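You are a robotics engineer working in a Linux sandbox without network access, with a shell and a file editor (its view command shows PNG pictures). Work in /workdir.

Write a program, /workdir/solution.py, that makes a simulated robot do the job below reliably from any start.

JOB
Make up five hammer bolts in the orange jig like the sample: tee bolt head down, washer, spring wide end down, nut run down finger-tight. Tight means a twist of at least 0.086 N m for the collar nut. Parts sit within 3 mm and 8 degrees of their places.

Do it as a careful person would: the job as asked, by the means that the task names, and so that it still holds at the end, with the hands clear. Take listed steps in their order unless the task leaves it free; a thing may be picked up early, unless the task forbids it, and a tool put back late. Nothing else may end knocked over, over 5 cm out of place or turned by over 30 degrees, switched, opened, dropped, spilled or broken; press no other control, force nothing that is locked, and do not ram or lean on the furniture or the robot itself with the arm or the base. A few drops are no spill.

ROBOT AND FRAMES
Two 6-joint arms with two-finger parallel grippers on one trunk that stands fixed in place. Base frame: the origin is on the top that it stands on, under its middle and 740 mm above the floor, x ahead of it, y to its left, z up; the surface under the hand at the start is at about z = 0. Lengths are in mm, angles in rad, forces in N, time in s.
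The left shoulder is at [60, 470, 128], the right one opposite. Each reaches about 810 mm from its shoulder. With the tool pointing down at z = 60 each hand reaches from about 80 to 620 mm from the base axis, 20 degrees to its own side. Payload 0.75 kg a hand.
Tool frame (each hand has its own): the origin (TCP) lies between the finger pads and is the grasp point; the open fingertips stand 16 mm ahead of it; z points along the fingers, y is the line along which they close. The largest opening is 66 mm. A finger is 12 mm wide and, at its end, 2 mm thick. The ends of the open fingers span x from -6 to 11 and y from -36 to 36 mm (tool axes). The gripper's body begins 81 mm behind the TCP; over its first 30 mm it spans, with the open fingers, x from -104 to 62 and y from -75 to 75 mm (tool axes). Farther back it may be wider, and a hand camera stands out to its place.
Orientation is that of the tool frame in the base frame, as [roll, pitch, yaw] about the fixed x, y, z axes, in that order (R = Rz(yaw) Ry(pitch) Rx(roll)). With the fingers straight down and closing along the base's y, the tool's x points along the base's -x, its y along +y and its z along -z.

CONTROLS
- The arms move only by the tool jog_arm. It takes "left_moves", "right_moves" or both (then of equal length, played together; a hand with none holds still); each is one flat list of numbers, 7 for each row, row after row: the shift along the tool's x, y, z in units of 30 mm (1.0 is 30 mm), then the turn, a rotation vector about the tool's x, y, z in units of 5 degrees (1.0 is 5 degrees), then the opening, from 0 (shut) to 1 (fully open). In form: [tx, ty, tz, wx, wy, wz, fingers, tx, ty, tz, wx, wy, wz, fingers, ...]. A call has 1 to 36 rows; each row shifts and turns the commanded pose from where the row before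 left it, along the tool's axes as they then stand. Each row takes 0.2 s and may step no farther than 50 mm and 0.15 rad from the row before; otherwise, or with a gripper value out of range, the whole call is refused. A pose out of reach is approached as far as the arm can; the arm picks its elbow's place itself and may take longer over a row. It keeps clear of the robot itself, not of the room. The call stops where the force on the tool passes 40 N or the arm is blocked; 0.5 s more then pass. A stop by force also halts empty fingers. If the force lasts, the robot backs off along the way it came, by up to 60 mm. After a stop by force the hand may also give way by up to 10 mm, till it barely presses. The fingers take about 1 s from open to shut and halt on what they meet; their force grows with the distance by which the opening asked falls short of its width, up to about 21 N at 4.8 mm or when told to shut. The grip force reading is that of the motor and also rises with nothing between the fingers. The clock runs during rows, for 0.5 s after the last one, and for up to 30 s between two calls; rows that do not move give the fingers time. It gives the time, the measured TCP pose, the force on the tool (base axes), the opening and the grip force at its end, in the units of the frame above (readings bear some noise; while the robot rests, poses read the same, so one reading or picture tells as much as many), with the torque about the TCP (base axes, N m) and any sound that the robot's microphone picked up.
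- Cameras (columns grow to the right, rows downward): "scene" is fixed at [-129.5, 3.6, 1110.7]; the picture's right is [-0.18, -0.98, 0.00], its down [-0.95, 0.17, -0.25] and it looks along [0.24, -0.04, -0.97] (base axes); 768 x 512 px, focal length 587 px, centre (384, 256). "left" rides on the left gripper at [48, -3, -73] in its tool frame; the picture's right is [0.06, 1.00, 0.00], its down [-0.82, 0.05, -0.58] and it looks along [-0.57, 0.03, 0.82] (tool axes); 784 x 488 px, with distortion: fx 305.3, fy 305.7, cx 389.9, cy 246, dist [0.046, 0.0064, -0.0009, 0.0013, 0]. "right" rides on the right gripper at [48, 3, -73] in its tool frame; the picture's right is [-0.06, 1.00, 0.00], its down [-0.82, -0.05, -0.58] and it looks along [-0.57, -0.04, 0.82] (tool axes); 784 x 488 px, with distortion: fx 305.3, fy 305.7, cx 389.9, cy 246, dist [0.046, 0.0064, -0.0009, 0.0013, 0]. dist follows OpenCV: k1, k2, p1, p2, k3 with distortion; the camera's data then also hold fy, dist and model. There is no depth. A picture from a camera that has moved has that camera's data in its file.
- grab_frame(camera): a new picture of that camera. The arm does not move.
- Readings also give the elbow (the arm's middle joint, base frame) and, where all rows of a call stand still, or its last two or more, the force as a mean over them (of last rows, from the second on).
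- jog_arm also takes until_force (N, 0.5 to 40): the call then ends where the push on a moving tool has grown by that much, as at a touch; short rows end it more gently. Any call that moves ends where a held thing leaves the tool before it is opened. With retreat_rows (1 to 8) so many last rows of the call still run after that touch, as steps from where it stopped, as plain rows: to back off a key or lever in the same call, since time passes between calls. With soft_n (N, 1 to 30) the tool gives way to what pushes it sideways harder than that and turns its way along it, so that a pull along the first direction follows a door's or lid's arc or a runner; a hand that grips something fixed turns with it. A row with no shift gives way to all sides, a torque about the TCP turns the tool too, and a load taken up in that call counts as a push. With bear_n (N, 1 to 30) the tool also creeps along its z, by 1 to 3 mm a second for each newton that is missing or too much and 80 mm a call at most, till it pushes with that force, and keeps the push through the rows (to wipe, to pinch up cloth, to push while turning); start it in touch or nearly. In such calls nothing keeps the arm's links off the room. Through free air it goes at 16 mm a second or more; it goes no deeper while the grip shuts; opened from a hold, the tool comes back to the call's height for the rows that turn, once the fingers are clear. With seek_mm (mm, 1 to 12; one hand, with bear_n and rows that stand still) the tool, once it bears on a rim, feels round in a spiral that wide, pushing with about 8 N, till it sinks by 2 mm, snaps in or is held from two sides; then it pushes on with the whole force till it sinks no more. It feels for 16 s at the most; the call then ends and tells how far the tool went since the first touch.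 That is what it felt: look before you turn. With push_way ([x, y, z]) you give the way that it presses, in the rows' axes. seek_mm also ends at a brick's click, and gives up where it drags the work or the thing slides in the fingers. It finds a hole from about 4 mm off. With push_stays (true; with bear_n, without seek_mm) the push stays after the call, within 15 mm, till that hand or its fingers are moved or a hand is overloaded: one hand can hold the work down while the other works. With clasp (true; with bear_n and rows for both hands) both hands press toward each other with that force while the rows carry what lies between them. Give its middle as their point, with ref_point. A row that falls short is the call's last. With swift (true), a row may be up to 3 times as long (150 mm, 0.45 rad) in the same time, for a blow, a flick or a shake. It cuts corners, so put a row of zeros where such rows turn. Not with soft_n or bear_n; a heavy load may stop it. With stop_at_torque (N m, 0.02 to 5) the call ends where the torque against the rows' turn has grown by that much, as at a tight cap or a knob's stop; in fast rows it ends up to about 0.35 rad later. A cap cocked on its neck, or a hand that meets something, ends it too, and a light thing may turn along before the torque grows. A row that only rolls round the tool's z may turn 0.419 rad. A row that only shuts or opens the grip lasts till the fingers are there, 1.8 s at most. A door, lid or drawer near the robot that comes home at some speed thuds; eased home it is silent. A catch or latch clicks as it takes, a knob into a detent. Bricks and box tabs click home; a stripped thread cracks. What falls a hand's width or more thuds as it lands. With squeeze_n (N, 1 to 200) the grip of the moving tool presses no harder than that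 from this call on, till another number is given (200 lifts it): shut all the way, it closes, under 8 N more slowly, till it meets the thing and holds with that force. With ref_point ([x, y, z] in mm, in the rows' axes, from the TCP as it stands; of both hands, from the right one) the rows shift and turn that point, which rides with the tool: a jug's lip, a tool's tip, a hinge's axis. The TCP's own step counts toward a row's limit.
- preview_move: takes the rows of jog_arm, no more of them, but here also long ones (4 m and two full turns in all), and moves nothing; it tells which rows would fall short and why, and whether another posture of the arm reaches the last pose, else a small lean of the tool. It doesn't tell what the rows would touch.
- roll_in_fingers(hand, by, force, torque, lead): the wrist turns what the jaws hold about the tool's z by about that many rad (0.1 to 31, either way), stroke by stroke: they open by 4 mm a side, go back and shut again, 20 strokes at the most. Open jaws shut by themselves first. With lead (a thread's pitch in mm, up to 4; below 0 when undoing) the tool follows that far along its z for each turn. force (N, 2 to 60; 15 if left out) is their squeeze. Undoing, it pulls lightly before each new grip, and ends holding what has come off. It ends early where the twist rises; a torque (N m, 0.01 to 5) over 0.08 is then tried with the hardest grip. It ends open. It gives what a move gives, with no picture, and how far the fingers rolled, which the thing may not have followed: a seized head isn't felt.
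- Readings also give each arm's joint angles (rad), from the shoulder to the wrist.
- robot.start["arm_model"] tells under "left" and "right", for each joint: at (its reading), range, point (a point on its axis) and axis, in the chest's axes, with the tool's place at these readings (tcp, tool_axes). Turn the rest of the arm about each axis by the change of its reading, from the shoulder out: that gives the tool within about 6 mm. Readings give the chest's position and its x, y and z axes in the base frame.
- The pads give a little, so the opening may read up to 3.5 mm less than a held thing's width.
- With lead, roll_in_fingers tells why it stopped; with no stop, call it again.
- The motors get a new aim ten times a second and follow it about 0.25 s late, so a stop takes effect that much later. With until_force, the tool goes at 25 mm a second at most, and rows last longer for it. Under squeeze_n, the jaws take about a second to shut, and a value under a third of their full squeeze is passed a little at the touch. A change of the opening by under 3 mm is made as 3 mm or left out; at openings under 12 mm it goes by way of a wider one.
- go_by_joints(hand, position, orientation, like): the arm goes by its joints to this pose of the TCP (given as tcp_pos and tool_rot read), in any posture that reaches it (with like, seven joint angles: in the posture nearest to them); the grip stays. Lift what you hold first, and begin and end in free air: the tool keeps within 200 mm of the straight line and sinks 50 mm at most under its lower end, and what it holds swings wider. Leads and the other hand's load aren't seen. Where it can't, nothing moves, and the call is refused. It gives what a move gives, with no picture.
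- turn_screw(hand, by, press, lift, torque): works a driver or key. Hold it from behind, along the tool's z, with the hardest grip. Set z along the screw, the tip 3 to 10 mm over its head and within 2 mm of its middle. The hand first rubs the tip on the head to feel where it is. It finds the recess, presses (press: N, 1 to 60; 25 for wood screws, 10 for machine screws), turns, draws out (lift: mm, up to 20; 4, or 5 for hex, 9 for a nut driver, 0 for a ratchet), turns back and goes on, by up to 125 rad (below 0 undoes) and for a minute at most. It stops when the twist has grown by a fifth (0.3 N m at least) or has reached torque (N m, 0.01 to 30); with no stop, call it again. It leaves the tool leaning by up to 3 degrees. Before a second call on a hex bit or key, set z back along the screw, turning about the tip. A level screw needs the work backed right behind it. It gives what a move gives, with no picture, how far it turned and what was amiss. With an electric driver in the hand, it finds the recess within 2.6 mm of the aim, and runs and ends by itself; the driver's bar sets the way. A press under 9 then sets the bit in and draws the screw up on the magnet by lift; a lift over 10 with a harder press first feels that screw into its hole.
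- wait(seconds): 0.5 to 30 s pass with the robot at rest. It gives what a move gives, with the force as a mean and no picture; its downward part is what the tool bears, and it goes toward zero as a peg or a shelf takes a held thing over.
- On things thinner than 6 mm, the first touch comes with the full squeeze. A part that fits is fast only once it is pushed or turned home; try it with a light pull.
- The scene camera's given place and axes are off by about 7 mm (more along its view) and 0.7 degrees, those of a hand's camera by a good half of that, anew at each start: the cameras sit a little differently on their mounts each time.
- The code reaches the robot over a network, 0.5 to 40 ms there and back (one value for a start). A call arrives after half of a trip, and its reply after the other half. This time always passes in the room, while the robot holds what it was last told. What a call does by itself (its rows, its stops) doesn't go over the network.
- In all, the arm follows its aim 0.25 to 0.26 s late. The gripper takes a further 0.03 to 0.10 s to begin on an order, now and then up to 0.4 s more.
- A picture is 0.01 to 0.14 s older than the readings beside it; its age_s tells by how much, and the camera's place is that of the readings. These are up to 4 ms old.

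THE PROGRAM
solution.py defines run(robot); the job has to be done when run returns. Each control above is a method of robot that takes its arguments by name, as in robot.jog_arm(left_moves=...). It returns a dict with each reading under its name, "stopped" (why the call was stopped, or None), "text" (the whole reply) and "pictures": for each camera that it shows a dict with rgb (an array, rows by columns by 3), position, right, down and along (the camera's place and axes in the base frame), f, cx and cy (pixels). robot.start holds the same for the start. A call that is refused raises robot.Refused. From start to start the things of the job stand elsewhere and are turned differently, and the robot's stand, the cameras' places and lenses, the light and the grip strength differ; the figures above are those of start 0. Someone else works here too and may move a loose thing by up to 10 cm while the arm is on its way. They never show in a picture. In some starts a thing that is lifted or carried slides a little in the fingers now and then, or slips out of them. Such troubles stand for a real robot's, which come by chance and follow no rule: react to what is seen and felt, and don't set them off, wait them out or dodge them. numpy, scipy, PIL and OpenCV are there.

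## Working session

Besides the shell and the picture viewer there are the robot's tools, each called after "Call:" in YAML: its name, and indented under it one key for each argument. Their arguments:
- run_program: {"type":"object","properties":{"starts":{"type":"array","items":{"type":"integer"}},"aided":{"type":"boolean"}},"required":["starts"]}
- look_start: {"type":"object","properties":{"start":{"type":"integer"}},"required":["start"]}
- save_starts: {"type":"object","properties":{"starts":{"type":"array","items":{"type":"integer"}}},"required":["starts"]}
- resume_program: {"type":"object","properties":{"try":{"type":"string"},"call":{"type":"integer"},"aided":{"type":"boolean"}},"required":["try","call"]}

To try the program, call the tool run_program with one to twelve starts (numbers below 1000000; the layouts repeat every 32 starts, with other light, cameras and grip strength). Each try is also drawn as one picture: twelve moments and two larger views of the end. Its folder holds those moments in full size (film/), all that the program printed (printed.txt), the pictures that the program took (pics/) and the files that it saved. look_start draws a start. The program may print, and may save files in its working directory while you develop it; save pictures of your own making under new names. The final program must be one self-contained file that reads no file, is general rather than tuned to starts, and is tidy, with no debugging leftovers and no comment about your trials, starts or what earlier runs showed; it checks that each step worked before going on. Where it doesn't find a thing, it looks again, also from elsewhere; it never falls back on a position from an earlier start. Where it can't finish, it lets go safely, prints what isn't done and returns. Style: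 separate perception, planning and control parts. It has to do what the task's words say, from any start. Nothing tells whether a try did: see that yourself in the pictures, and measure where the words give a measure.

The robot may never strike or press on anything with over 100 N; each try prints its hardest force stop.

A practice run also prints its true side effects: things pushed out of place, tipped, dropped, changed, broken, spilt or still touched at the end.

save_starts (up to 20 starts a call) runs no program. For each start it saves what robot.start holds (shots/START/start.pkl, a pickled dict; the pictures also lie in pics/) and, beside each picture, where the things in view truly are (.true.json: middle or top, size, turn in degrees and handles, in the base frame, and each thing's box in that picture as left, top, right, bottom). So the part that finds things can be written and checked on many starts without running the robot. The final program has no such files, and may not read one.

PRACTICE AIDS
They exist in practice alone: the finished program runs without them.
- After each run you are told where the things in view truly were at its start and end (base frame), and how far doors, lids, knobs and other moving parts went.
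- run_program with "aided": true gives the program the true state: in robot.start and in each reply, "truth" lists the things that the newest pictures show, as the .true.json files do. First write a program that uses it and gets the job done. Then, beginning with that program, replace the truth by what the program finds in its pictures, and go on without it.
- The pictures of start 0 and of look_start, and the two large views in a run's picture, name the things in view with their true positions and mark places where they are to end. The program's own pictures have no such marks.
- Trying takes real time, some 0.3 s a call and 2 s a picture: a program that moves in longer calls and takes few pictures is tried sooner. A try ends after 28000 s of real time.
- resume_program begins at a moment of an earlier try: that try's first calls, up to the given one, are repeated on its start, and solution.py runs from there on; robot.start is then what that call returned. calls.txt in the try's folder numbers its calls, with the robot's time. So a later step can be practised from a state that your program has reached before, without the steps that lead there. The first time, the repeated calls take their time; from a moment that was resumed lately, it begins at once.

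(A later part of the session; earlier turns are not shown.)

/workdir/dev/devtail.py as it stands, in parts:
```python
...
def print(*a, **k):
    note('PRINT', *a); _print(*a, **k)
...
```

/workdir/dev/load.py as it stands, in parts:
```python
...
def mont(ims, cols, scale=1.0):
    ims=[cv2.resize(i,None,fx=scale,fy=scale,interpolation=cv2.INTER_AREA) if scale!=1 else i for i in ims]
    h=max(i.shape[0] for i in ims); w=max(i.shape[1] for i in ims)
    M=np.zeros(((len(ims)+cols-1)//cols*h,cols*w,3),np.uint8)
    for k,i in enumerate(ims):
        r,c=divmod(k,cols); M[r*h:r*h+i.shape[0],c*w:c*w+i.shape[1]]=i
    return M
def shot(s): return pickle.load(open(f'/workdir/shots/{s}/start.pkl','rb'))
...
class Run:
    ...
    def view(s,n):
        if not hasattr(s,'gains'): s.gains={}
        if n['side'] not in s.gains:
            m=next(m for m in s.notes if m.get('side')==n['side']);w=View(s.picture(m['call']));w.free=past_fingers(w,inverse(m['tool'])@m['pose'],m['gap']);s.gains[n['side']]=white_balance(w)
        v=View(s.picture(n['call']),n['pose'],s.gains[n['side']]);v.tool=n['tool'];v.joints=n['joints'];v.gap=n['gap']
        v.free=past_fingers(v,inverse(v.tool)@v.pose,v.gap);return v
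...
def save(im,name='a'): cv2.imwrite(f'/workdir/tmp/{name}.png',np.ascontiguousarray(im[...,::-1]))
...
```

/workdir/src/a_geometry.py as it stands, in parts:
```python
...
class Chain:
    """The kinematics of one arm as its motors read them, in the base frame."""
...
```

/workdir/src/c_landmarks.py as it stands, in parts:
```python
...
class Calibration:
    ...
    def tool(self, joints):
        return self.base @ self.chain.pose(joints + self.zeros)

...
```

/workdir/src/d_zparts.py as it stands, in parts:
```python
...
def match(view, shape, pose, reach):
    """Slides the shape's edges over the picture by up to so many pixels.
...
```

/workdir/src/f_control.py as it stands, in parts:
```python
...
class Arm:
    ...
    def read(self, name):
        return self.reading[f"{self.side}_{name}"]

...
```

```bash
cd /workdir; cat dev/load.py dev/devtail.py tmp/base.py tmp/x22.py build.py tmp/lg.py tmp/ed.py
```

```text
import glob,pickle,sys,os
def source(): return ''.join(open(f).read() for f in sorted(glob.glob('/workdir/src/*.py')))
exec(compile(source(),'ALL','exec'))
np.set_printoptions(precision=2,suppress=True,linewidth=200)
def mont(ims, cols, scale=1.0):
    ims=[cv2.resize(i,None,fx=scale,fy=scale,interpolation=cv2.INTER_AREA) if scale!=1 else i for i in ims]
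    h=max(i.shape[0] for i in ims); w=max(i.shape[1] for i in ims)
    M=np.zeros(((len(ims)+cols-1)//cols*h,cols*w,3),np.uint8)
    for k,i in enumerate(ims):
        r,c=divmod(k,cols); M[r*h:r*h+i.shape[0],c*w:c*w+i.shape[1]]=i
    return M
def shot(s): return pickle.load(open(f'/workdir/shots/{s}/start.pkl','rb'))
def readpose(o,side): return frame(o[side+'_tcp_pos'],Rotation.from_euler('xyz',o[side+'_tool_rot']).as_matrix())
class Run:
    def __init__(s,name):
        s.dir=sorted(glob.glob(f'/workdir/runs/{name}*'),key=len)[0]
        s.start,s.log,s.notes=pickle.load(open(s.dir+'/log.pkl','rb'))
    def picture(s,call,cam=None):
        o=s.log[call-1][2]['pictures'];cam=cam or list(o)[0]
        k=sum(1 for e in s.log[:call] if cam in e[2]['pictures'])
        f=sorted(glob.glob(f'{s.dir}/pics/*_{cam}.png'),key=lambda f:int(f.split('/')[-1].split('_')[0]))[k]
        return dict(o[cam],rgb=cv2.imread(f)[...,::-1].copy())
    def view(s,n):
        if not hasattr(s,'gains'): s.gains={}
        if n['side'] not in s.gains:
            m=next(m for m in s.notes if m.get('side')==n['side']);w=View(s.picture(m['call']));w.free=past_fingers(w,inverse(m['tool'])@m['pose'],m['gap']);s.gains[n['side']]=white_balance(w)
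        v=View(s.picture(n['call']),n['pose'],s.gains[n['side']]);v.tool=n['tool'];v.joints=n['joints'];v.gap=n['gap']
        v.free=past_fingers(v,inverse(v.tool)@v.pose,v.gap);return v
def dots(im,px,col,k=1,off=(0,0)):
    for p in (np.reshape(px,(-1,2))-off+.5)*k-.5: cv2.circle(im,(int(p[0]*16),int(p[1]*16)),12,col,-1,cv2.LINE_AA,4)
def save(im,name='a'): cv2.imwrite(f'/workdir/tmp/{name}.png',np.ascontiguousarray(im[...,::-1]))
KN={k.name:k for k in KINDS}
exec(open('/workdir/dev/state.py').read())
def note(*a): pass
def asPart(p): return p and Part(KN[p[0]],p[1],p[2],mk_imprint(p[3]) if len(p)>3 else None)
def armstate(n): return n['state']['arms'][n['side']=='right']
def offset(R):
    w=np.array([t['centre'] for t in R.start['truth'] if t['name']=='wide washer' and abs(t['centre'][2]-20)<1]);return np.array([40,245,0])-w.min(0)*[1,1,0]
def truth_of(R,n,kind,p):
    T=[t for t in n['truth'] or [] if kind.name in t['name']]
    if T:
        t=min(T,key=lambda t:length(t['centre']+offset(R)-p));c=t['centre']+offset(R)
        if length(c-p)<25: return c,t['yaw'],t['tilt']
def overlay(v,parts,half=90,k=2,cols=((255,0,0),(0,0,255),(255,255,0))):
    c=np.clip(v.project(parts[0].middle).astype(int)-half,0,v.size-2*half)
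    im=cv2.resize(v.rgb[c[1]:c[1]+2*half,c[0]:c[0]+2*half],None,fx=k,fy=k,interpolation=cv2.INTER_CUBIC)
    for p,col in zip(parts,cols): dots(im,v.project(carry(p.pose,p.kind.shape.edges(carry(inverse(p.pose),v.eye))[0])),col,k,c)
    return im


import pickle as _pickle, time as _time, copy as _copy, os as _os
exec(open('/workdir/dev/state.py').read())
_init = Bench.__init__
def _logged_init(self, robot):
    _init(self, robot); robot.bench = self
Bench.__init__ = _logged_init
class Logged:
    def __init__(s, robot):
        s._r = robot; s.start = robot.start; s.truth = None; s.Refused = robot.Refused; s.log = []; s.notes = []; s.lines = []; s.tag = None
    def __getattr__(s, name):
        def call(**k):
            o = getattr(s._r, name)(**k)
            lean = dict(o); lean['pictures'] = {c: {a: b for a, b in p.items() if a != 'rgb'} for c, p in (o.get('pictures') or {}).items()}
            s.log.append((name, k, lean))
            if 'truth' in o: s.truth = o['truth']
            extra = [l for l in o['text'].split('\n') if 'sound' in l or 'hear' in l]
            if extra or o.get('stopped') and 'stop_at_torque' not in k: note('!!', o.get('stopped'), *extra)
            return o
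        return call
    def save(s):
        _pickle.dump((s.start, s.log, s.notes), open('log.pkl', 'wb')); open('notes.txt', 'w').write('\n'.join(s.lines) + '\n')
def note(*a):
    f = lambda x: f'{x:.2f}' if isinstance(x, (float, np.floating)) else str(np.round(x, 1).tolist()).replace(',', '') if isinstance(x, np.ndarray) else str(x)
    _robot.lines.append(f'{len(_robot.log)} ' + ' '.join(f(x) for x in a if x is not None))
_print = print
def print(*a, **k):
    note('PRINT', *a); _print(*a, **k)
_look = Arm.look
def _logged_look(self, tag=None):
    v = _look(self)
    self.robot.notes.append(dict(call=len(self.robot.log), side=self.side, pose=v.pose, tool=v.tool, joints=v.joints, gap=self.gap, tag=tag or self.robot.tag, state=_copy.deepcopy(dump_state(self.robot.bench)), truth=self.robot.truth))
    return v
Arm.look = _logged_look
_run = run
def run(robot):
    global _robot
    _robot = r = Logged(robot); t = _time.process_time(); w = _time.time()
    try: _run(r)
    except Exception:
        import traceback; print('CRASH', traceback.format_exc()[-700:])
    finally:
        print('calls', len(r.log), 'cpu', round(_time.process_time() - t), 'wall', round(_time.time() - w)); r.save()
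np.set_printoptions(precision=1, suppress=True, linewidth=200)
def resumed(robot, name, call):
    import pickle, glob
    start, log, notes = pickle.load(open(glob.glob(f'/workdir/runs/{name}')[0] + '/log.pkl', 'rb'))
    now = robot.start; robot.start = start
    b = Job(robot); n = [n for n in notes if n['call'] == call][0]; load_state(b, n['state'])
    last = [o for nm, k, o in log[:call] if 'clock' in o][-1]
    for a in b.arms: a.reading = last
    return b, n
def lag(arm): return difference(arm.command, arm.read_pose)[3:] @ arm.read_pose[:3, 2]
# dev: a picture of the stack after each placement
_put_on, _run_down = Hands.put_on, Hands.run_down
def _stack_picture(self, index):
    arm = self.nearest_arms(POCKETS[index])[0]
    if arm is self.active:
        self.robot.tag = f"stack{index}"
        self.view_of(arm, POCKETS[index] + 40 * Z, 150, upright(bearing(POCKETS[index] - arm.model.shoulder)))
        self.robot.tag = None
def put_on(self, arm, release, index):
    _put_on(self, arm, release, index); _stack_picture(self, index)
def run_down(self, arm, index):
    _run_down(self, arm, index); _stack_picture(self, index)
Hands.put_on, Hands.run_down = put_on, run_down
"""build.py [final | experiment.py]"""
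import sys,glob
s=''.join(open(f).read() for f in sorted(glob.glob('/workdir/src/*.py')))
a=sys.argv[1:] 
if a!=['final']:
    for f in a: s+='\n\n'+open(f).read()
    s+=open('/workdir/dev/devtail.py').read()
compile(s,'solution.py','exec')
open('/workdir/solution.py','w').write(s)
exec(open('/workdir/dev/load.py').read())
R=Run(sys.argv[1]);a,b=int(sys.argv[2]),int(sys.argv[3])
side='left'
for i in range(a,b+1):
    nm,k,o=R.log[i-1]
    if nm=='grab_frame': print(i,'look',k['camera']);continue
    side=k.get('hand') or ('left' if 'left_moves' in k else 'right' if 'right_moves' in k else side)
    m=np.reshape(k.get(side+'_moves',np.zeros(7)),(-1,7))
    txt=[l for l in o['text'].split('\n') if ':' not in l[:22] and l.strip()]
    print(i,nm[:3],side[0],len(m),'d',(m[:,:3].sum(0)*30).round(1),'op',round(m[-1,6]*66),'pos',np.array(o[side+'_tcp_pos']),'F',np.array(o[side+'_wrist_force']).round(),'gap',o[side+'_gripper_width'],'q',np.array(o[side+'_joint angles'])[[0,1,3,4,5,6]].round(2) if len(sys.argv)>4 else '',(o['stopped'] or '')[:60],*[t[:150] for t in txt][:2] if len(sys.argv)>5 else '')
def sub(f,a,b,n=1):
    f='/workdir/src/'+f if not f.startswith(('dev','tmp','build')) else '/workdir/'+f
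    s=open(f).read(); assert a in s,(f,a); open(f,'w').write(s.replace(a,b,n))
def between(f,a,b,new):
    f='/workdir/src/'+f
    s=open(f).read(); i=s.index(a); j=s.index(b,i+1) if b else len(s); open(f,'w').write(s[:i]+new+s[j:])
```

```bash
cd /workdir; for s in 1 0; do echo == $s; awk '/DIRECT nut|RELAY nut/{p=1} p' runs/018_start$s/notes.txt | grep -v "does not come up" | cut -c1-130 | head -120; done
```

```text
== 1
563 DIRECT nut right [179.1 -283.2 5.8] 0 0.00
566 loose nut 0.84 [0.5 1.0 0.1] -0.80 0.77
571 low 0.79 [0.3 0.2 -0.7] [0.0 -0.3 0.2]
576 held 0.70 [-0.2 -0.1 0.3 0.3 -0.2 -0.0]
581 entry [-0.4 -0.4 0.8]
583 held 0.73 [0.1 -0.0 -0.1 0.1 0.3 0.5]
583 pressed [-0.2 1.5 65.7] 0.74
583 PRINT Setback: the nut does not sink on to the bolt's tip.
589 held 0.69 [0.1 -0.0 -0.3 0.0 -0.2 0.1]
594 loose nut 0.84 [0.2 0.3 -1.5] -0.30 0.64
596 stacked bolt 0.35 [-0.7 -0.2 0.9]
596 stacked washer 0.66 [0.5 0.3 -0.2]
596 stacked spring 0.40 [1.7 -1.2 1.3]
596 stacked nut 0.51 [-0.8 -0.8 -2.0]
596 STACK 0 3 4
603 PRINT Setback: the fingers did not close on the nut's flats.
604 PRINT Giving up: the right arm finds no clear way.
604 PRINT Not done: the nut in pocket 1 is not tight.
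604 PRINT Not done: pocket 2 lacks its nut.
604 PRINT Not done: pocket 3 lacks its nut.
604 PRINT Not done: pocket 4 lacks its nut.
604 PRINT Not done: pocket 5 lacks its nut.
604 PRINT calls 604 cpu 120 wall 639
== 0
525 DIRECT nut right [133.7 -241.8 7.1] 0 0.00
528 loose nut 0.74 [-0.5 1.1 -0.7] -0.35 0.96
536 low 0.78 [0.4 0.4 -0.3] [-1.7 -0.5 -0.0]
542 held 0.64 [0.6 0.0 -0.2 -0.4 0.5 -0.4]
549 entry [-0.2 0.0 0.1]
551 held 0.64 [0.1 0.1 -0.2 -0.3 -0.1 -0.2]
551 pressed [0.5 -0.7 63.3] 1.25
552 stroke 5.23 -0.05 0.00 82.94
554 nut 0.50 [0.0 0.2 9.3] 8.74 0.86 0.49 False
557 stroke 5.22 0.04 0.00 82.83
559 nut 0.51 [0.1 0.0 7.9] 7.56 0.28 0.58 False
563 stroke 5.22 0.04 0.00 81.04
565 nut 0.53 [-0.2 -0.1 6.2] 6.25 1.17 1.32 False
569 stroke 5.22 0.08 0.00 80.26
571 nut 0.55 [0.4 0.4 5.0] 4.77 0.65 1.16 False
576 stroke 5.22 0.03 0.00 78.25
578 nut 0.56 [-0.0 0.4 3.6] 3.42 0.94 0.81 False
582 stroke 5.23 0.03 0.00 77.77
584 nut 0.56 [0.3 0.3 2.0] 2.04 1.44 0.96 False
589 stroke 5.23 0.02 0.00 75.41
591 nut 0.55 [0.5 1.2 1.5] 0.56 1.51 1.03 False
597 stroke 5.23 0.02 0.00 75.42
599 nut 0.53 [0.3 1.2 -0.1] 0.00 0.21 0.92 False
608 stroke 1.31 0.00 0.00 73.12 stop
609 step 1.36 0.01 0.00
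610 step 1.40 0.11 0.00
611 step 1.42 0.23 0.00
614 nut 0.53 [0.1 0.4 -0.4] 0.00 2.80 8.54 True
617 DIRECT nut right [124.9 -396.0 6.6] 1 0.00
619 loose nut 0.74 [0.3 1.1 -0.6] -0.53 0.24
627 low 0.67 [0.6 -0.3 -0.3] [0.2 -1.3 0.4]
638 held 0.63 [0.3 -0.0 0.0 -0.2 0.6 -0.8]
640 entry [0.3 0.2 0.3]
642 held 0.64 [0.1 0.0 -0.1 -0.2 -0.0 0.7]
642 pressed [1.2 0.5 62.5] 0.61
643 stroke 5.23 0.02 0.00 82.10
645 nut 0.47 [0.6 0.6 9.1] 8.41 0.92 2.18 False
654 stroke 5.23 0.00 0.00 81.50
656 nut 0.50 [-0.2 0.0 7.7] 7.31 1.30 0.18 False
660 stroke 5.22 0.06 0.00 82.08
662 nut 0.52 [-0.1 -0.7 6.5] 6.07 1.04 1.79 False
671 stroke 5.22 0.06 0.00 79.57
673 nut 0.54 [-0.2 -0.0 5.0] 4.83 1.69 1.54 False
677 stroke 5.22 0.01 0.00 78.92
679 nut 0.57 [-0.2 -0.2 3.5] 3.47 1.59 1.25 False
685 stroke 5.23 0.05 0.00 76.83
687 nut 0.58 [-0.2 -0.7 2.0] 2.03 1.95 1.29 False
696 stroke 5.23 0.05 0.00 76.27
698 nut 0.58 [-0.3 0.0 0.7] 0.56 1.76 0.84 False
706 stroke 5.23 0.03 0.00 73.18
708 nut 0.55 [-0.7 -0.8 -0.8] 0.00 1.40 1.22 False
716 stroke 1.39 -0.01 0.00 72.62 stop
717 step 1.43 0.01 0.00
718 step 1.47 0.21 0.00
720 step 1.49 0.28 0.00
723 nut 0.54 [-0.4 0.8 -0.8] 0.00 1.46 6.34 True
726 DIRECT nut right [71.7 -159.9 7.1] 2 0.00
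728 loose nut 0.68 [-0.2 0.8 -0.9] -0.52 1.02
736 low 0.79 [0.4 0.5 0.0] [-0.1 0.3 -0.3]
747 held 0.64 [0.2 0.0 0.1 -0.3 0.1 0.7]
749 entry [0.2 -0.4 -1.1]
751 held 0.62 [0.1 0.1 -0.3 -0.2 0.0 -0.2]
751 pressed [0.9 0.2 61.8] 1.11
752 stroke 5.23 0.05 0.00 80.77
754 nut 0.50 [-0.1 -0.0 8.1] 7.76 1.00 1.90 False
757 stroke 5.23 0.05 0.00 80.74
759 nut 0.54 [-0.3 0.4 6.4] 6.47 1.25 -0.65 False
768 stroke 5.22 0.03 0.00 80.39
770 nut 0.57 [-0.2 -0.5 4.7] 4.99 1.24 2.19 False
774 stroke 5.22 0.02 0.00 78.70
776 nut 0.58 [-0.3 -1.1 3.2] 3.37 2.00 1.99 False
780 stroke 5.23 0.05 0.00 75.85
782 nut 0.57 [-0.2 -0.2 1.8] 1.85 1.47 0.95 False
788 stroke 5.23 0.04 0.00 75.16
790 nut 0.58 [-0.2 0.5 0.6] 0.38 1.28 -0.06 False
793 stroke 5.23 0.02 0.00 74.31
795 nut 0.57 [-0.3 -0.6 -0.6] 0.00 1.84 0.83 False
802 stroke 1.32 -0.03 0.00 72.70 stop
803 step 1.36 0.06 0.00
804 step 1.40 0.14 0.00
805 step 1.42 0.25 0.00
808 nut 0.55 [-0.5 0.2 -0.6] 0.00 1.83 3.51 True
811 RELAY nut right [64.3 -281.8 7.3] [-180.0 25.0 21.1] 0.00
813 loose nut 0.72 [-0.2 0.9 -0.8] -0.29 1.20
818 low 0.76 [0.3 0.2 -0.2] [0.2 -0.6 0.1]
826 held 0.58 [-0.0 -0.1 -0.4 0.4 -0.5 -0.3]
831 loose nut 0.77 [0.4 -0.4 0.2] -0.62 0.43
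831 DIRECT nut left [-178.1 24.0 6.0] 4 0.00
834 loose nut 0.74 [-0.5 -0.0 0.5] -0.25 0.93
839 low 0.68 [-0.1 -0.3 0.6] [-0.3 0.2 0.7]
844 held 0.63 [-0.1 0.2 -0.5 -0.0 -1.6 -1.2]
847 entry [-0.4 0.4 -1.2]
849 held 0.60 [0.1 -0.0 -0.1 0.1 0.3 0.0]
849 pressed [-0.4 0.2 61.7] 1.54
850 stroke -0.28 0.01 0.00 80.36
852 nut 0.55 [-0.3 0.3 9.6] 9.19 1.64 0.14 False
858 stroke 0.00 -0.06 0.00 82.73 stop
859 step -0.04 0.01 0.00
860 step -0.09 0.04 0.00
861 step -0.14 0.01 0.00
862 step -0.19 0.04 0.00
863 step -0.24 0.02 0.00
864 step -0.29 0.03 0.00
865 step -0.34 0.02 0.00
866 step -0.39 0.02 0.00
867 step -0.44 0.05 0.00
868 step -0.49 0.05 0.00
870 nut 0.53 [0.4 -0.4 9.4] 9.56 1.89 2.46 False
879 stroke 0.00 -0.01 0.00 80.49 stop
880 step -0.04 0.06 0.00
881 step -0.09 0.02 -0.40
882 step -0.14 0.08 -0.40
883 step -0.19 0.05 -0.40
884 step -0.24 0.08 -0.40
885 step -0.29 0.04 -0.40
886 step -0.34 0.02 -0.40
887 step -0.39 0.06 -0.40
888 step -0.45 0.03 -0.40
889 step -0.49 0.06 -0.40
891 nut 0.55 [-0.1 -1.4 9.4] 9.60 1.31 -25.98 False
```

```bash
cd /workdir; for s in 3 4 6 7; do echo == $s; awk '/DIRECT nut|RELAY nut/{p=1} p' runs/018_start$s/notes.txt | grep -E "DIRECT|RELAY|PRINT|pressed|entry|True|STACK|stacked|!!" | uniq -f1 | grep -v "Not done" | cut -c1-110 | head -48; done
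```

```text
== 3
558 DIRECT nut right [39.5 -310.4 6.5] 0 0.00
575 entry [-0.2 0.3 0.4]
577 pressed [0.6 0.4 62.4] 1.01
642 nut 0.55 [0.5 0.4 -0.6] 0.00 1.49 2.50 True
645 DIRECT nut right [33.7 -241.2 6.8] 1 0.00
661 entry [0.2 -0.5 1.0]
663 pressed [0.3 0.4 62.1] 1.84
721 nut 0.52 [0.2 0.1 -0.5] 0.00 1.71 4.30 True
724 DIRECT nut right [216.9 -248.2 5.8] 2 0.00
746 entry [-0.3 -0.4 0.9]
748 pressed [0.7 1.0 62.4] 1.13
801 nut 0.54 [0.2 0.5 -0.8] 0.00 1.16 3.15 True
804 RELAY nut right [276.1 -202.4 6.0] [-180.0 23.4 21.0] 8.00
831 DIRECT nut left [-178.4 23.0 6.5] 4 0.00
852 entry [0.4 0.2 -0.5]
854 pressed [-0.1 0.1 61.6] 0.86
1032 PRINT Setback: the nut is not seen on its bolt.
1037 stacked bolt 0.22 [1.0 -1.4 -1.5]
1037 stacked washer 0.49 [1.3 -2.2 -0.3]
1037 stacked spring 0.30 [3.6 -0.1 0.6]
1037 stacked nut 0.58 [-0.3 0.5 8.2]
1037 STACK 4 4 4
1355 PRINT Setback: the nut does not run down to the spring.
1356 PRINT Setback: the left hand does not come up.
1356 PRINT Giving up: the left arm finds no clear way.
1356 PRINT calls 1356 cpu 181 wall 1170
== 4
586 DIRECT nut right [32.5 -202.1 7.5] 0 0.00
599 entry [-0.1 0.5 0.6]
601 pressed [0.2 0.7 62.1] 0.99
654 nut 0.54 [0.2 -0.2 -0.5] 0.00 1.47 2.73 True
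657 DIRECT nut right [102.3 -303.1 6.2] 1 0.00
678 PRINT Setback: the nut has slid in the fingers.
689 DIRECT nut left [-199.7 98.9 6.6] 4 0.00
706 entry [0.3 -0.0 -0.1]
708 pressed [0.3 -0.2 61.6] 0.67
992 PRINT Setback: the nut does not run down to the spring.
993 PRINT Setback: the left hand does not come up.
993 PRINT Giving up: the left arm finds no clear way.
993 PRINT calls 993 cpu 195 wall 950
== 6
699 DIRECT nut right [16.3 -344.9 6.1] 0 0.00
714 entry [-0.5 0.0 -0.3]
716 pressed [1.1 0.8 62.3] 1.11
770 nut 0.49 [1.1 -1.0 0.3] 0.00 1.13 1.31 True
773 DIRECT nut right [120.0 -291.6 5.6] 1 0.00
792 entry [0.2 0.1 0.6]
794 pressed [0.1 0.4 64.2] 0.17
871 nut 0.50 [1.1 -1.0 0.2] 0.00 1.11 3.62 True
874 DIRECT nut right [39.7 -394.8 6.0] 2 0.00
904 entry [-0.3 -0.7 -1.0]
906 pressed [1.4 1.3 66.2] 0.73
906 PRINT Setback: the nut does not sink on to the bolt's tip.
921 stacked bolt 0.32 [-0.0 0.5 0.3]
921 stacked washer 0.60 [0.4 -0.1 0.0]
921 stacked spring 0.36 [-1.9 1.0 0.7]
921 stacked nut 0.53 [-1.1 -1.3 -0.6]
921 STACK 2 3 4
927 PRINT Setback: the fingers did not close on the nut's flats.
932 stacked bolt 0.32 [-0.8 1.0 3.1]
932 stacked washer 0.59 [0.3 0.0 -0.6]
932 stacked spring 0.34 [-1.6 0.8 0.9]
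932 stacked nut 0.54 [-1.3 -1.1 -1.2]
932 STACK 2 4 4
939 PRINT Setback: the fingers did not close on the nut's flats.
944 stacked bolt 0.32 [-0.5 0.0 2.0]
944 stacked washer 0.60 [0.1 -0.7 -0.4]
944 stacked spring 0.32 [-2.1 0.5 -0.6]
944 stacked nut 0.52 [-1.5 -1.9 -0.5]
944 STACK 2 4 4
950 PRINT Setback: the fingers did not close on the nut's flats.
955 stacked bolt 0.31 [-0.3 0.3 2.5]
955 stacked washer 0.61 [0.3 -0.3 -1.8]
955 stacked spring 0.38 [-2.1 0.3 0.0]
955 stacked nut 0.55 [-1.2 -1.6 -0.6]
955 STACK 2 4 4
963 PRINT Setback: the fingers did not close on the nut's flats.
968 stacked bolt 0.30 [-0.2 0.2 -0.2]
968 stacked washer 0.61 [0.2 -0.4 -0.6]
968 stacked spring 0.38 [-2.2 0.5 0.1]
968 stacked nut 0.54 [-1.5 -1.8 -0.8]
968 STACK 2 4 4
978 PRINT Setback: the fingers did not close on the nut's flats.
983 stacked bolt 0.31 [-0.0 0.9 -0.5]
983 stacked washer 0.58 [0.4 -0.0 -0.3]
983 stacked spring 0.37 [-1.6 0.8 1.0]
983 stacked nut 0.52 [-1.3 -1.1 -0.6]
983 STACK 2 4 4
993 PRINT Setback: the fingers did not close on the nut's flats.
== 7
562 DIRECT nut right [238.6 -256.7 5.4] 0 0.00
579 entry [0.5 -0.0 0.9]
581 pressed [0.6 0.9 62.7] 0.63
645 nut 0.53 [0.6 -0.3 -0.0] 0.00 1.45 6.02 True
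648 DIRECT nut right [129.1 -162.7 6.4] 1 0.00
666 entry [-0.1 -0.5 0.5]
668 pressed [0.3 0.1 62.4] 0.68
725 nut 0.53 [0.5 0.0 -0.1] 0.00 1.17 3.26 True
728 DIRECT nut right [98.8 -269.6 6.8] 2 0.00
750 entry [-0.4 0.3 -0.5]
752 pressed [0.6 1.6 66.0] 0.83
752 PRINT Setback: the nut does not sink on to the bolt's tip.
764 stacked bolt 0.35 [0.0 0.1 2.1]
764 stacked washer 0.67 [0.7 0.6 0.4]
764 stacked spring 0.34 [-0.3 1.3 0.2]
764 stacked nut 0.58 [-1.2 -2.0 3.0]
764 STACK 2 3 4
768 PRINT Setback: the fingers did not close on the nut's flats.
769 PRINT Setback: the right hand does not come up.
769 PRINT Giving up: the right arm finds no clear way.
769 PRINT calls 769 cpu 164 wall 839
```

```bash
cd /workdir; python3 tmp/lg.py 018_start1 574 604 q t | cut -c1-230; python3 - <<'E'
exec(open('/workdir/dev/load.py').read())
s=shot(0)
for side in ('left','right'):
    c=Chain(s['arm_model'][side],s['chest position']);print(side,c.axes[5]@c.tool[:3,2],c.axes[0],c.limits.T)
E
```

```text
574 jog r 19 d [ 17.  239.4  -6.3] op 0 pos [ 311.4 -147.7   95.4] F [ 4.  4. -0.] gap 17.1 q [ 0.92  0.26  1.68 -0.03  1.23 -0.16]  right joints allow a turn about the tool's z of: [3.142, -2.793]
575 jog r 7 d [0. 0. 0.] op 0 pos [ 310.6 -148.    94.1] F [ 6.  8. -1.] gap 17.1 q [ 0.92  0.26  1.68 -0.03  1.23 -2.61]  right joints allow a turn about the tool's z of: [5.585, -0.349]
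576 look right
577 jog r 3 d [-0.2  0.2  7.7] op 0 pos [ 310.2 -148.    87.7] F [ 2.  2. -1.] gap 17.1 q [ 0.92  0.25  1.72 -0.03  1.18 -2.6 ]  right joints allow a turn about the tool's z of: [5.585, -0.349]
578 jog r 3 d [ 0.2  0.3 -1.4] op 0 pos [ 310.1 -147.9   88. ] F [ 3.  3. -3.] gap 17.1 q [ 0.92  0.25  1.72 -0.03  1.18 -2.6 ]  right joints allow a turn about the tool's z of: [5.585, -0.349]
579 jog r 3 d [ 0.3  0.4 -1.2] op 0 pos [ 310.8 -147.5   91. ] F [ 5.  8. -1.] gap 17.1 q [ 0.92  0.24  1.72 -0.03  1.17 -2.61]  right joints allow a turn about the tool's z of: [5.585, -0.349]
580 jog r 3 d [-0.   0.4 -0.1] op 0 pos [ 310.9 -149.3   91.9] F [ 1.  0. -3.] gap 17.1 q [ 0.92  0.24  1.72 -0.03  1.18 -2.6 ]  right joints allow a turn about the tool's z of: [5.585, -0.349]
581 jog r 3 d [ 0.2 -0.3  0.3] op 0 pos [ 310.8 -148.7   91.9] F [ 1.  1. -3.] gap 17.1 q [ 0.92  0.24  1.72 -0.03  1.17 -2.61]  right joints allow a turn about the tool's z of: [5.585, -0.349]
582 jog r 6 d [ 0.1 -0.3  8.5] op 0 pos [ 310.7 -147.    87.2] F [0. 2. 2.] gap 17.1 q [ 0.92  0.24  1.73 -0.03  1.15 -2.6 ]  right joints allow a turn about the tool's z of: [5.585, -0.349]
583 look right
584 jog r 5 d [  0.5  -0.5 -22.7] op 0 pos [ 310.7 -146.4  103.1] F [ 5.  6. -2.] gap 17.1 q [ 0.92  0.23  1.7  -0.03  1.21 -2.6 ]  right joints allow a turn about the tool's z of: [5.585, -0.349]
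585 go_ r 1 d [0. 0. 0.] op 0 pos [ 310.9 -146.4  103.2] F [-4. -4. -3.] gap 17.1 q [ 0.92  0.23  1.7  -0.03  1.21 -2.6 ] 
586 jog r 36 d [-163.2    3.2    4.8] op 0 pos [131.9 -43.9 101.1] F [ -1. -12.  -2.] gap 17.1 q [ 1.41  0.3   1.59 -0.03  1.24 -0.2 ]  right joints allow a turn about the tool's z of: [3.142, -2.793]
587 jog r 1 d [ 0.7 -1.1 -4.9] op 0 pos [131.9 -43.8 101.3] F [-1. -5. -2.] gap 17.1 q [ 1.41  0.3   1.59 -0.03  1.24 -0.2 ]  right joints allow a turn about the tool's z of: [3.142, -2.793]
588 jog r 9 d [-0.9  1.7 62.6] op 0 pos [132.1 -43.5  40.3] F [ 0. -3. -1.] gap 17.1 q [ 1.42  0.38  1.69 -0.03  1.06 -0.2 ]  right joints allow a turn about the tool's z of: [3.142, -2.793]
589 look right
590 jog r 6 d [-0.   0.9 14.4] op 0 pos [131.3 -43.   24.5] F [ 0.  0. -0.] gap 17.1 q [ 1.42  0.41  1.7  -0.02  1.02 -0.2 ]  right joints allow a turn about the tool's z of: [3.142, -2.793]
591 jog r 2 d [ 2.8  2.1 12.7] op 0 pos [131.3 -42.3  21.8] F [ 1.  0. 11.] gap 17.1 q [ 1.42  0.42  1.7  -0.03  1.01 -0.2 ]  right joints allow a turn about the tool's z of: [3.142, -2.793]
592 jog r 2 d [0. 0. 0.] op 33 pos [131.1 -43.   18.3] F [ 0. -1.  3.] gap 33.0 q [ 1.42  0.42  1.7  -0.03  1.01 -0.2 ]  right joints allow a turn about the tool's z of: [3.142, -2.793]
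593 jog r 11 d [ -3.7  -4.1 -82.3] op 33 pos [131.1 -43.9  87.8] F [-0.  2. -3.] gap 33.0 q [ 1.42  0.33  1.61 -0.02  1.22 -0.2 ]  right joints allow a turn about the tool's z of: [3.142, -2.793]
594 look right
595 jog r 14 d [  36.1 -216.4  -22.1] op 66 pos [ 327.  -130.1  114.3] F [ 4.  5. -1.] gap 65.9 q [ 0.92  0.3   1.56 -0.03  1.29 -0.04]  right joints allow a turn about the tool's z of: [2.967, -2.967]
596 look right
597 jog r 5 d [25.   4.1 22.5] op 31 pos [ 311.2 -146.5   94.7] F [6. 9. 1.] gap 30.9 q [ 0.92  0.24  1.71 -0.03  1.19 -0.04]  right joints allow a turn about the tool's z of: [2.967, -2.967]
598 jog r 5 d [ 0.6  0.4 23.7] op 31 pos [ 311.3 -146.7   75.7] F [1. 3. 2.] gap 30.9 q [ 0.92  0.26  1.75 -0.03  1.12 -0.04]  right joints allow a turn about the tool's z of: [2.967, -2.967]
599 jog r 8 d [0. 0. 0.] op 31 pos [ 312.5 -147.4   75.6] F [2. 1. 1.] gap 30.9 q [ 0.92  0.26  1.75 -0.03  1.12 -3.  ]  right joints allow a turn about the tool's z of: [5.934, 0.0]
600 jog r 3 d [-0.8  0.3  1.6] op 31 pos [ 312.2 -148.    72.7] F [ 1.  0. -2.] gap 30.9 q [ 0.92  0.26  1.75 -0.03  1.12 -3.  ]  right joints allow a turn about the tool's z of: [5.934, 0.0]
601 jog r 3 d [-0.5 -0.3  0.4] op 31 pos [ 310.5 -149.4   71.7] F [-5. -6. -4.] gap 30.9 q [ 0.92  0.26  1.76 -0.03  1.12 -3.01]  right joints allow a turn about the tool's z of: [5.934, 0.0]
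602 jog r 3 d [ 0.4 -0.2  0. ] op 31 pos [ 311.3 -148.2   71.9] F [-2. -2. -2.] gap 30.9 q [ 0.92  0.26  1.75 -0.03  1.11 -3.  ]  right joints allow a turn about the tool's z of: [5.934, 0.0]
603 jog r 2 d [0. 0. 0.] op 0 pos [ 311.8 -148.6   72. ] F [1. 2. 0.] gap 10.4 q [ 0.92  0.26  1.75 -0.03  1.11 -3.  ]  right joints allow a turn about the tool's z of: [5.934, 0.0]
604 jog r 2 d [0. 0. 0.] op 26 pos [ 311.2 -148.8   71.8] F [-2. -2. -2.] gap 26.3 q [ 0.92  0.26  1.75 -0.03  1.12 -3.01]  right joints allow a turn about the tool's z of: [5.934, 0.0]
left -0.9999996747673408 [ 0.  0. -1.] [[-3.05 -1.82  0.03 -3.05 -1.83 -3.05]
 [ 3.05  1.22  3.11  3.05  2.2   3.05]]
right 0.9999996755642461 [0. 0. 1.] [[-3.05 -1.82  0.03 -3.05 -1.83 -3.05]
 [ 3.05  1.22  3.11  3.05  2.2   3.05]]
```

```bash
cd /workdir; python3 - <<'E'
import re,glob,numpy as np
for f in sorted(glob.glob('runs/01[5-8]_start*/notes.txt')):
    L=open(f).read().split('\n');last=''
    for i,l in enumerate(L):
        if 'DIRECT' in l or 'RELAY' in l: last=l
        m=re.match(r'(\d+) held (\S+) \[(.*)\]',l)
        if m:
            v=np.array(m[3].split(),float)
            if np.linalg.norm(v[:3])>1.5 or np.linalg.norm(v[3:])>4 or float(m[2])<0.4: print(f[5:15],l,'|',' '.join(last.split()[1:4]))
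        if '!!' in l: print(f[5:15],l[:150])
E
```

```text
018_start0 92 held 0.35 [-1.2 0.4 2.8 -0.0 0.4 -0.3] | DIRECT bolt left
018_start0 492 held 0.59 [-0.5 -0.0 1.5 -0.3 0.5 0.7] | RELAY spring right
018_start3 90 held 0.39 [-0.2 -0.0 0.1 0.3 -0.1 0.4] | DIRECT bolt left
018_start3 179 held 0.48 [-0.6 -0.4 1.8 0.3 1.0 -0.3] | DIRECT bolt right
018_start3 205 held 0.38 [-0.1 0.3 0.5 -0.0 0.1 -0.6] | RELAY bolt left
018_start3 241 held 0.60 [5.2 -0.7 -1.5 0.1 8.2 1.9] | DIRECT bolt right
018_start4 597 held 0.55 [0.3 -0.2 3.6 0.3 2.7 -0.4] | DIRECT nut right
018_start6 174 held 0.39 [0.1 0.3 -0.7 0.3 0.3 -1.7] | RELAY bolt left
018_start6 211 held 0.40 [5.7 -0.3 -1.9 0.7 10.1 -0.5] | DIRECT bolt right
018_start6 264 held 0.39 [-0.5 0.3 1.2 -0.2 0.1 -0.4] | RELAY bolt left
018_start6 358 held 0.78 [0.8 -0.1 -1.4 -0.3 1.4 -0.3] | DIRECT washer left
018_start6 491 held 0.68 [-0.4 -0.1 2.9 -0.1 -0.2 -0.2] | DIRECT spring right
018_start7 528 held 0.53 [-4.1 -0.1 4.5 -0.1 -23.7 0.9] | RELAY spring right
```

```bash
cd /workdir; for s in 0 1 3 4 6 7; do echo == $s; awk '/DIRECT nut|RELAY nut/{p=1} !p' runs/018_start$s/notes.txt | grep -B4 -A1 "Setback" | cut -c1-120; done
```

```text
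== 0
== 1
== 3
221 low 0.60 [-0.2 0.4 -0.4] [0.4 0.8 1.9]
227 held 0.46 [-0.3 -0.5 -0.5 0.2 -0.8 0.4]
229 entry [0.2 0.0 -0.9]
234 down [3.8 2.0 6.3]
234 PRINT Setback: the bolt does not go down.
241 held 0.60 [5.2 -0.7 -1.5 0.1 8.2 1.9]
== 4
157 held 0.43 [-0.0 0.4 0.3 -0.0 0.2 -0.1]
166 entry [-0.1 0.3 -2.8]
171 down [0.7 -0.4 -1.9]
173 seated 0.36 [0.4 0.1 0.0]
173 PRINT Setback: the bolt is not seen in its seat.
178 stacked bolt 0.72 [-0.1 0.7 1.9]
--
501 down [0.1 0.6 -1.0]
503 seated 0.38 [-0.2 0.0 0.0]
505 RELAY spring right [-73.4 -479.5 12.0] [-160.0 27.3 22.5] 0.00
508 loose spring 0.63 [-2.1 0.4 -0.1] -0.60 2.04
509 PRINT Setback: the hand does not get down to a spring.
538 SURVEY n0.69 n0.67 n0.67 n0.66 n0.52 s0.39 n0.25 n0.29/179 s0.25 n0.23 b0.20
== 6
119 held 0.53 [-0.4 0.1 0.0 -0.5 -1.0 0.8]
122 entry [0.5 0.1 -1.4]
124 down [0.1 -0.4 -0.9]
126 seated 0.58 [-0.0 -0.3 0.0]
131 PRINT Setback: the left arm was stopped on its way.
133 DIRECT bolt left [-94.9 244.6 31.4] 2 8.00
--
155 seated 0.55 [-0.5 -0.2 0.0]
157 RELAY bolt left [-214.8 339.1 26.4] [-162.8 21.3 49.5] 25.00
159 loose bolt 0.63 [-1.1 -0.5 -0.4] -0.13 0.25
167 low 0.58 [0.2 0.0 -0.0] [0.7 -0.7 0.1]
169 PRINT Setback: the left arm finds no clear way.
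174 held 0.39 [0.1 0.3 -0.7 0.3 0.3 -1.7]
--
186 low 0.47 [-0.4 -0.1 0.1] [0.5 0.3 -0.1]
192 held 0.41 [-0.3 -0.6 0.3 0.1 -0.1 -0.5]
201 entry [0.0 -0.7 -0.7]
206 down [3.2 2.4 7.6]
206 PRINT Setback: the bolt does not go down.
211 held 0.40 [5.7 -0.3 -1.9 0.7 10.1 -0.5]
--
349 loose washer 0.85 [-0.2 0.5 -0.0] 17.74 0.48
354 low 0.79 [-0.0 0.2 -0.0] [0.0 0.5 0.2]
358 held 0.78 [0.8 -0.1 -1.4 -0.3 1.4 -0.3]
367 entry [0.2 2.0 -2.9]
367 PRINT Setback: the washer does not come over its place.
372 held 0.79 [-0.5 -0.1 1.0 -0.2 -0.6 0.4]
--
533 seated 0.54 [0.0 -0.9 0.0]
536 DIRECT spring right [-15.2 -261.4 11.8] 3 8.00
538 loose spring 0.61 [1.0 -1.6 -0.1] -0.50 0.69
543 low 0.30 [-0.1 -0.1 -0.1] [-0.3 -0.4 -0.3]
543 PRINT Setback: the spring has gone from between the fingers.
570 SURVEY n0.73 n0.71 n0.71 n0.70 n0.69 s0.60 s0.55 n0.30 b0.28 n0.29/110 b0.24 n0.27/110 n0.21 n0.24/112 b0.20 s0.23/9
571 DIRECT spring right [-115.9 -351.9 12.1] 3 8.00
574 loose spring 0.69 [0.2 0.1 0.1] -0.15 1.23
582 low 0.25 [0.1 -0.0 -0.2] [-0.8 -0.2 -0.9]
582 PRINT Setback: the spring has gone from between the fingers.
610 SURVEY n0.72 n0.68 n0.67 n0.65 n0.60 s0.50 s0.48 s0.26 b0.25 n0.26/180 n0.25/115 n0.24/115 b0.20
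== 7
446 seated 0.49 [-0.1 -0.3 0.0]
450 DIRECT spring right [-116.2 -344.9 12.1] 3 8.00
452 loose spring 0.68 [0.1 0.2 -0.1] -0.16 0.52
457 low 0.32 [0.3 0.1 -0.1] [0.3 0.3 0.1]
457 PRINT Setback: the spring has gone from between the fingers.
484 SURVEY n0.74 n0.70 n0.68 n0.64 n0.60 s0.58 s0.44 n0.27/110 w0.21 s0.24/99 n0.23/113 n0.22/110 s0.21/100
```

```bash
cd /workdir; cat > tmp/v1.py <<'E'
exec(open('/workdir/dev/load.py').read())
ims=[]
for r,c in (('018_start6',543),('018_start6',582),('018_start7',457),('018_start7',528),('018_start3',241),('018_start4',597)):
    R=Run(r);n=[n for n in R.notes if n['call']==c][0];v=R.view(n);ims.append(v.rgb[130:450,230:550])
save(mont(ims,3,1.3))
E
python3 tmp/v1.py; python3 tmp/lg.py 018_start3 226 236 q | cut -c1-150;  python3 tmp/lg.py 018_start6 192 208 q | cut -c1-150; grep -B12 "bolt does not go" runs/018_start[36]/notes.txt | grep DIRECT
```

```text
226 jog r 6 d [-1.7 -1.3 41.4] op 0 pos [311.8 -88.2  87.4] F [3. 8. 1.] gap 10.1 q [0.97 0.42 1.46 0.03 1.29 0.49] 
227 look right
228 jog r 4 d [-0.8  0.1 10.5] op 0 pos [311.  -89.2  76.4] F [-4. -5. -2.] gap 10.1 q [0.96 0.45 1.45 0.07 1.31 0.46] 
229 jog r 3 d [-0.6  0.4 -0.9] op 0 pos [312.2 -87.5  77.8] F [2. 3. 1.] gap 10.1 q [0.96 0.45 1.44 0.07 1.3  0.46] 
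230 jog r 5 d [-1.  -0.5 11.3] op 0 pos [314.8 -86.   72.7] F [-1. -2.  4.] gap 10.3 q [0.96 0.46 1.45 0.07 1.28 0.46] 
231 jog r 3 d [ 1.2 -0.3  2.8] op 0 pos [315.2 -85.8  72.4] F [2. 0. 7.] gap 10.3 q [0.96 0.46 1.45 0.07 1.27 0.46] 
232 jog r 3 d [ 1.4 -0.3  2.3] op 0 pos [315.3 -86.   72.4] F [ 4.  6. 11.] gap 10.3 q [0.96 0.46 1.45 0.07 1.27 0.46] 
233 jog r 3 d [ 1.4 -0.2  2.3] op 0 pos [315.1 -86.3  72.4] F [ 2. -1.  8.] gap 10.3 q [0.96 0.46 1.45 0.07 1.27 0.46] 
234 jog r 2 d [ 2.1 -0.3 14.7] op 0 pos [316.  -85.7  70.9] F [ 7.  5. 19.] gap 10.3 q [0.96 0.46 1.46 0.07 1.26 0.46] 
235 jog r 9 d [ -0.5   3.6 -75. ] op 0 pos [311.  -87.7 112.3] F [ 4.  5. -2.] gap 10.3 q [0.96 0.43 1.36 0.07 1.43 0.46] 
236 go_ r 1 d [0. 0. 0.] op 0 pos [309.  -88.5 109.9] F [4. 4. 4.] gap 10.3 q [0.96 0.43 1.36 0.07 1.43 0.46] 
192 look right
193 jog r 4 d [ 1.2  0.5 10.9] op 0 pos [ 309.1 -143.3   79.8] F [-2. -1. -1.] gap 10.2 q [ 0.96  0.2   1.83 -0.09  0.99  0.46] 
194 jog r 3 d [-0.  -0.2  0.6] op 0 pos [ 310.7 -143.6   79.8] F [-5. -7. -2.] gap 10.2 q [ 0.95  0.2   1.83 -0.09  0.99  0.46] 
195 jog r 3 d [0.5 0.2 0.5] op 0 pos [ 310.8 -143.5   77.8] F [-1. -1. -3.] gap 10.2 q [ 0.95  0.21  1.83 -0.09  0.99  0.46] 
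196 jog r 3 d [ 0.4  0.2 -0.2] op 0 pos [ 309.9 -142.4   78.1] F [ 1.  2. -0.] gap 10.2 q [ 0.96  0.21  1.83 -0.09  0.99  0.47] 
197 jog r 3 d [ 0.4 -0.4 -0.1] op 0 pos [ 309.1 -142.4   76.5] F [ 3.  3. -1.] gap 10.2 q [ 0.96  0.21  1.83 -0.09  0.98  0.47] 
198 jog r 3 d [ 0.1 -0.5 -0.7] op 0 pos [ 308.8 -142.9   76.6] F [ 1. -0. -2.] gap 10.2 q [ 0.96  0.2   1.83 -0.09  0.99  0.45] 
199 jog r 3 d [-0.1 -0.5 -0.3] op 0 pos [ 308.7 -142.9   76.9] F [ 1.  1. -2.] gap 10.2 q [ 0.96  0.2   1.83 -0.09  0.99  0.47] 
200 jog r 3 d [-0.1 -0.4 -0.2] op 0 pos [ 308.  -144.    76.8] F [ 2.  2. -1.] gap 10.2 q [ 0.96  0.2   1.83 -0.09  0.99  0.46] 
201 jog r 3 d [-0.5 -0.3 -0.2] op 0 pos [ 309.7 -144.2   77.6] F [-1. -1. -4.] gap 10.2 q [ 0.96  0.2   1.83 -0.09  0.99  0.46] 
202 jog r 5 d [ 1.6  0.6 11.6] op 0 pos [ 311.2 -142.2   73.4] F [1. 3. 8.] gap 10.2 q [ 0.95  0.21  1.84 -0.09  0.96  0.46] 
203 jog r 3 d [ 1.3 -0.1  2.5] op 0 pos [ 311.4 -141.7   73.1] F [ 2. -0.  8.] gap 10.2 q [ 0.95  0.21  1.85 -0.09  0.95  0.46] 
204 jog r 3 d [ 1.4 -0.2  1.9] op 0 pos [ 311.5 -141.6   72.9] F [ 2.  2. 11.] gap 10.2 q [ 0.95  0.21  1.85 -0.09  0.95  0.46] 
205 jog r 3 d [ 1.5 -0.3  1.8] op 0 pos [ 311.7 -141.6   72.8] F [-0. -1.  7.] gap 10.2 q [ 0.95  0.21  1.85 -0.09  0.95  0.46] 
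206 jog r 2 d [ 5.4  0.2 13.1] op 0 pos [ 312.6 -140.9   71.8] F [ 5.  2. 20.] gap 10.2 q [ 0.95  0.21  1.85 -0.09  0.94  0.47] 
207 jog r 9 d [-18.2  -0.7 -72.8] op 0 pos [ 310.1 -143.8  118.2] F [ 2. -0. -1.] gap 10.2 q [ 0.96  0.15  1.76 -0.09  1.11  0.46] 
208 go_ r 1 d [0. 0. 0.] op 0 pos [ 309.9 -143.7  118.1] F [-2.  0.  1.] gap 10.2 q [ 0.96  0.15  1.76 -0.09  1.11  0.46] 
runs/018_start3/notes.txt-210 DIRECT bolt right [-180.3 23.6 26.0] 1 0.00
runs/018_start6/notes.txt-179 DIRECT bolt right [-119.6 99.1 25.9] 0 8.00
```

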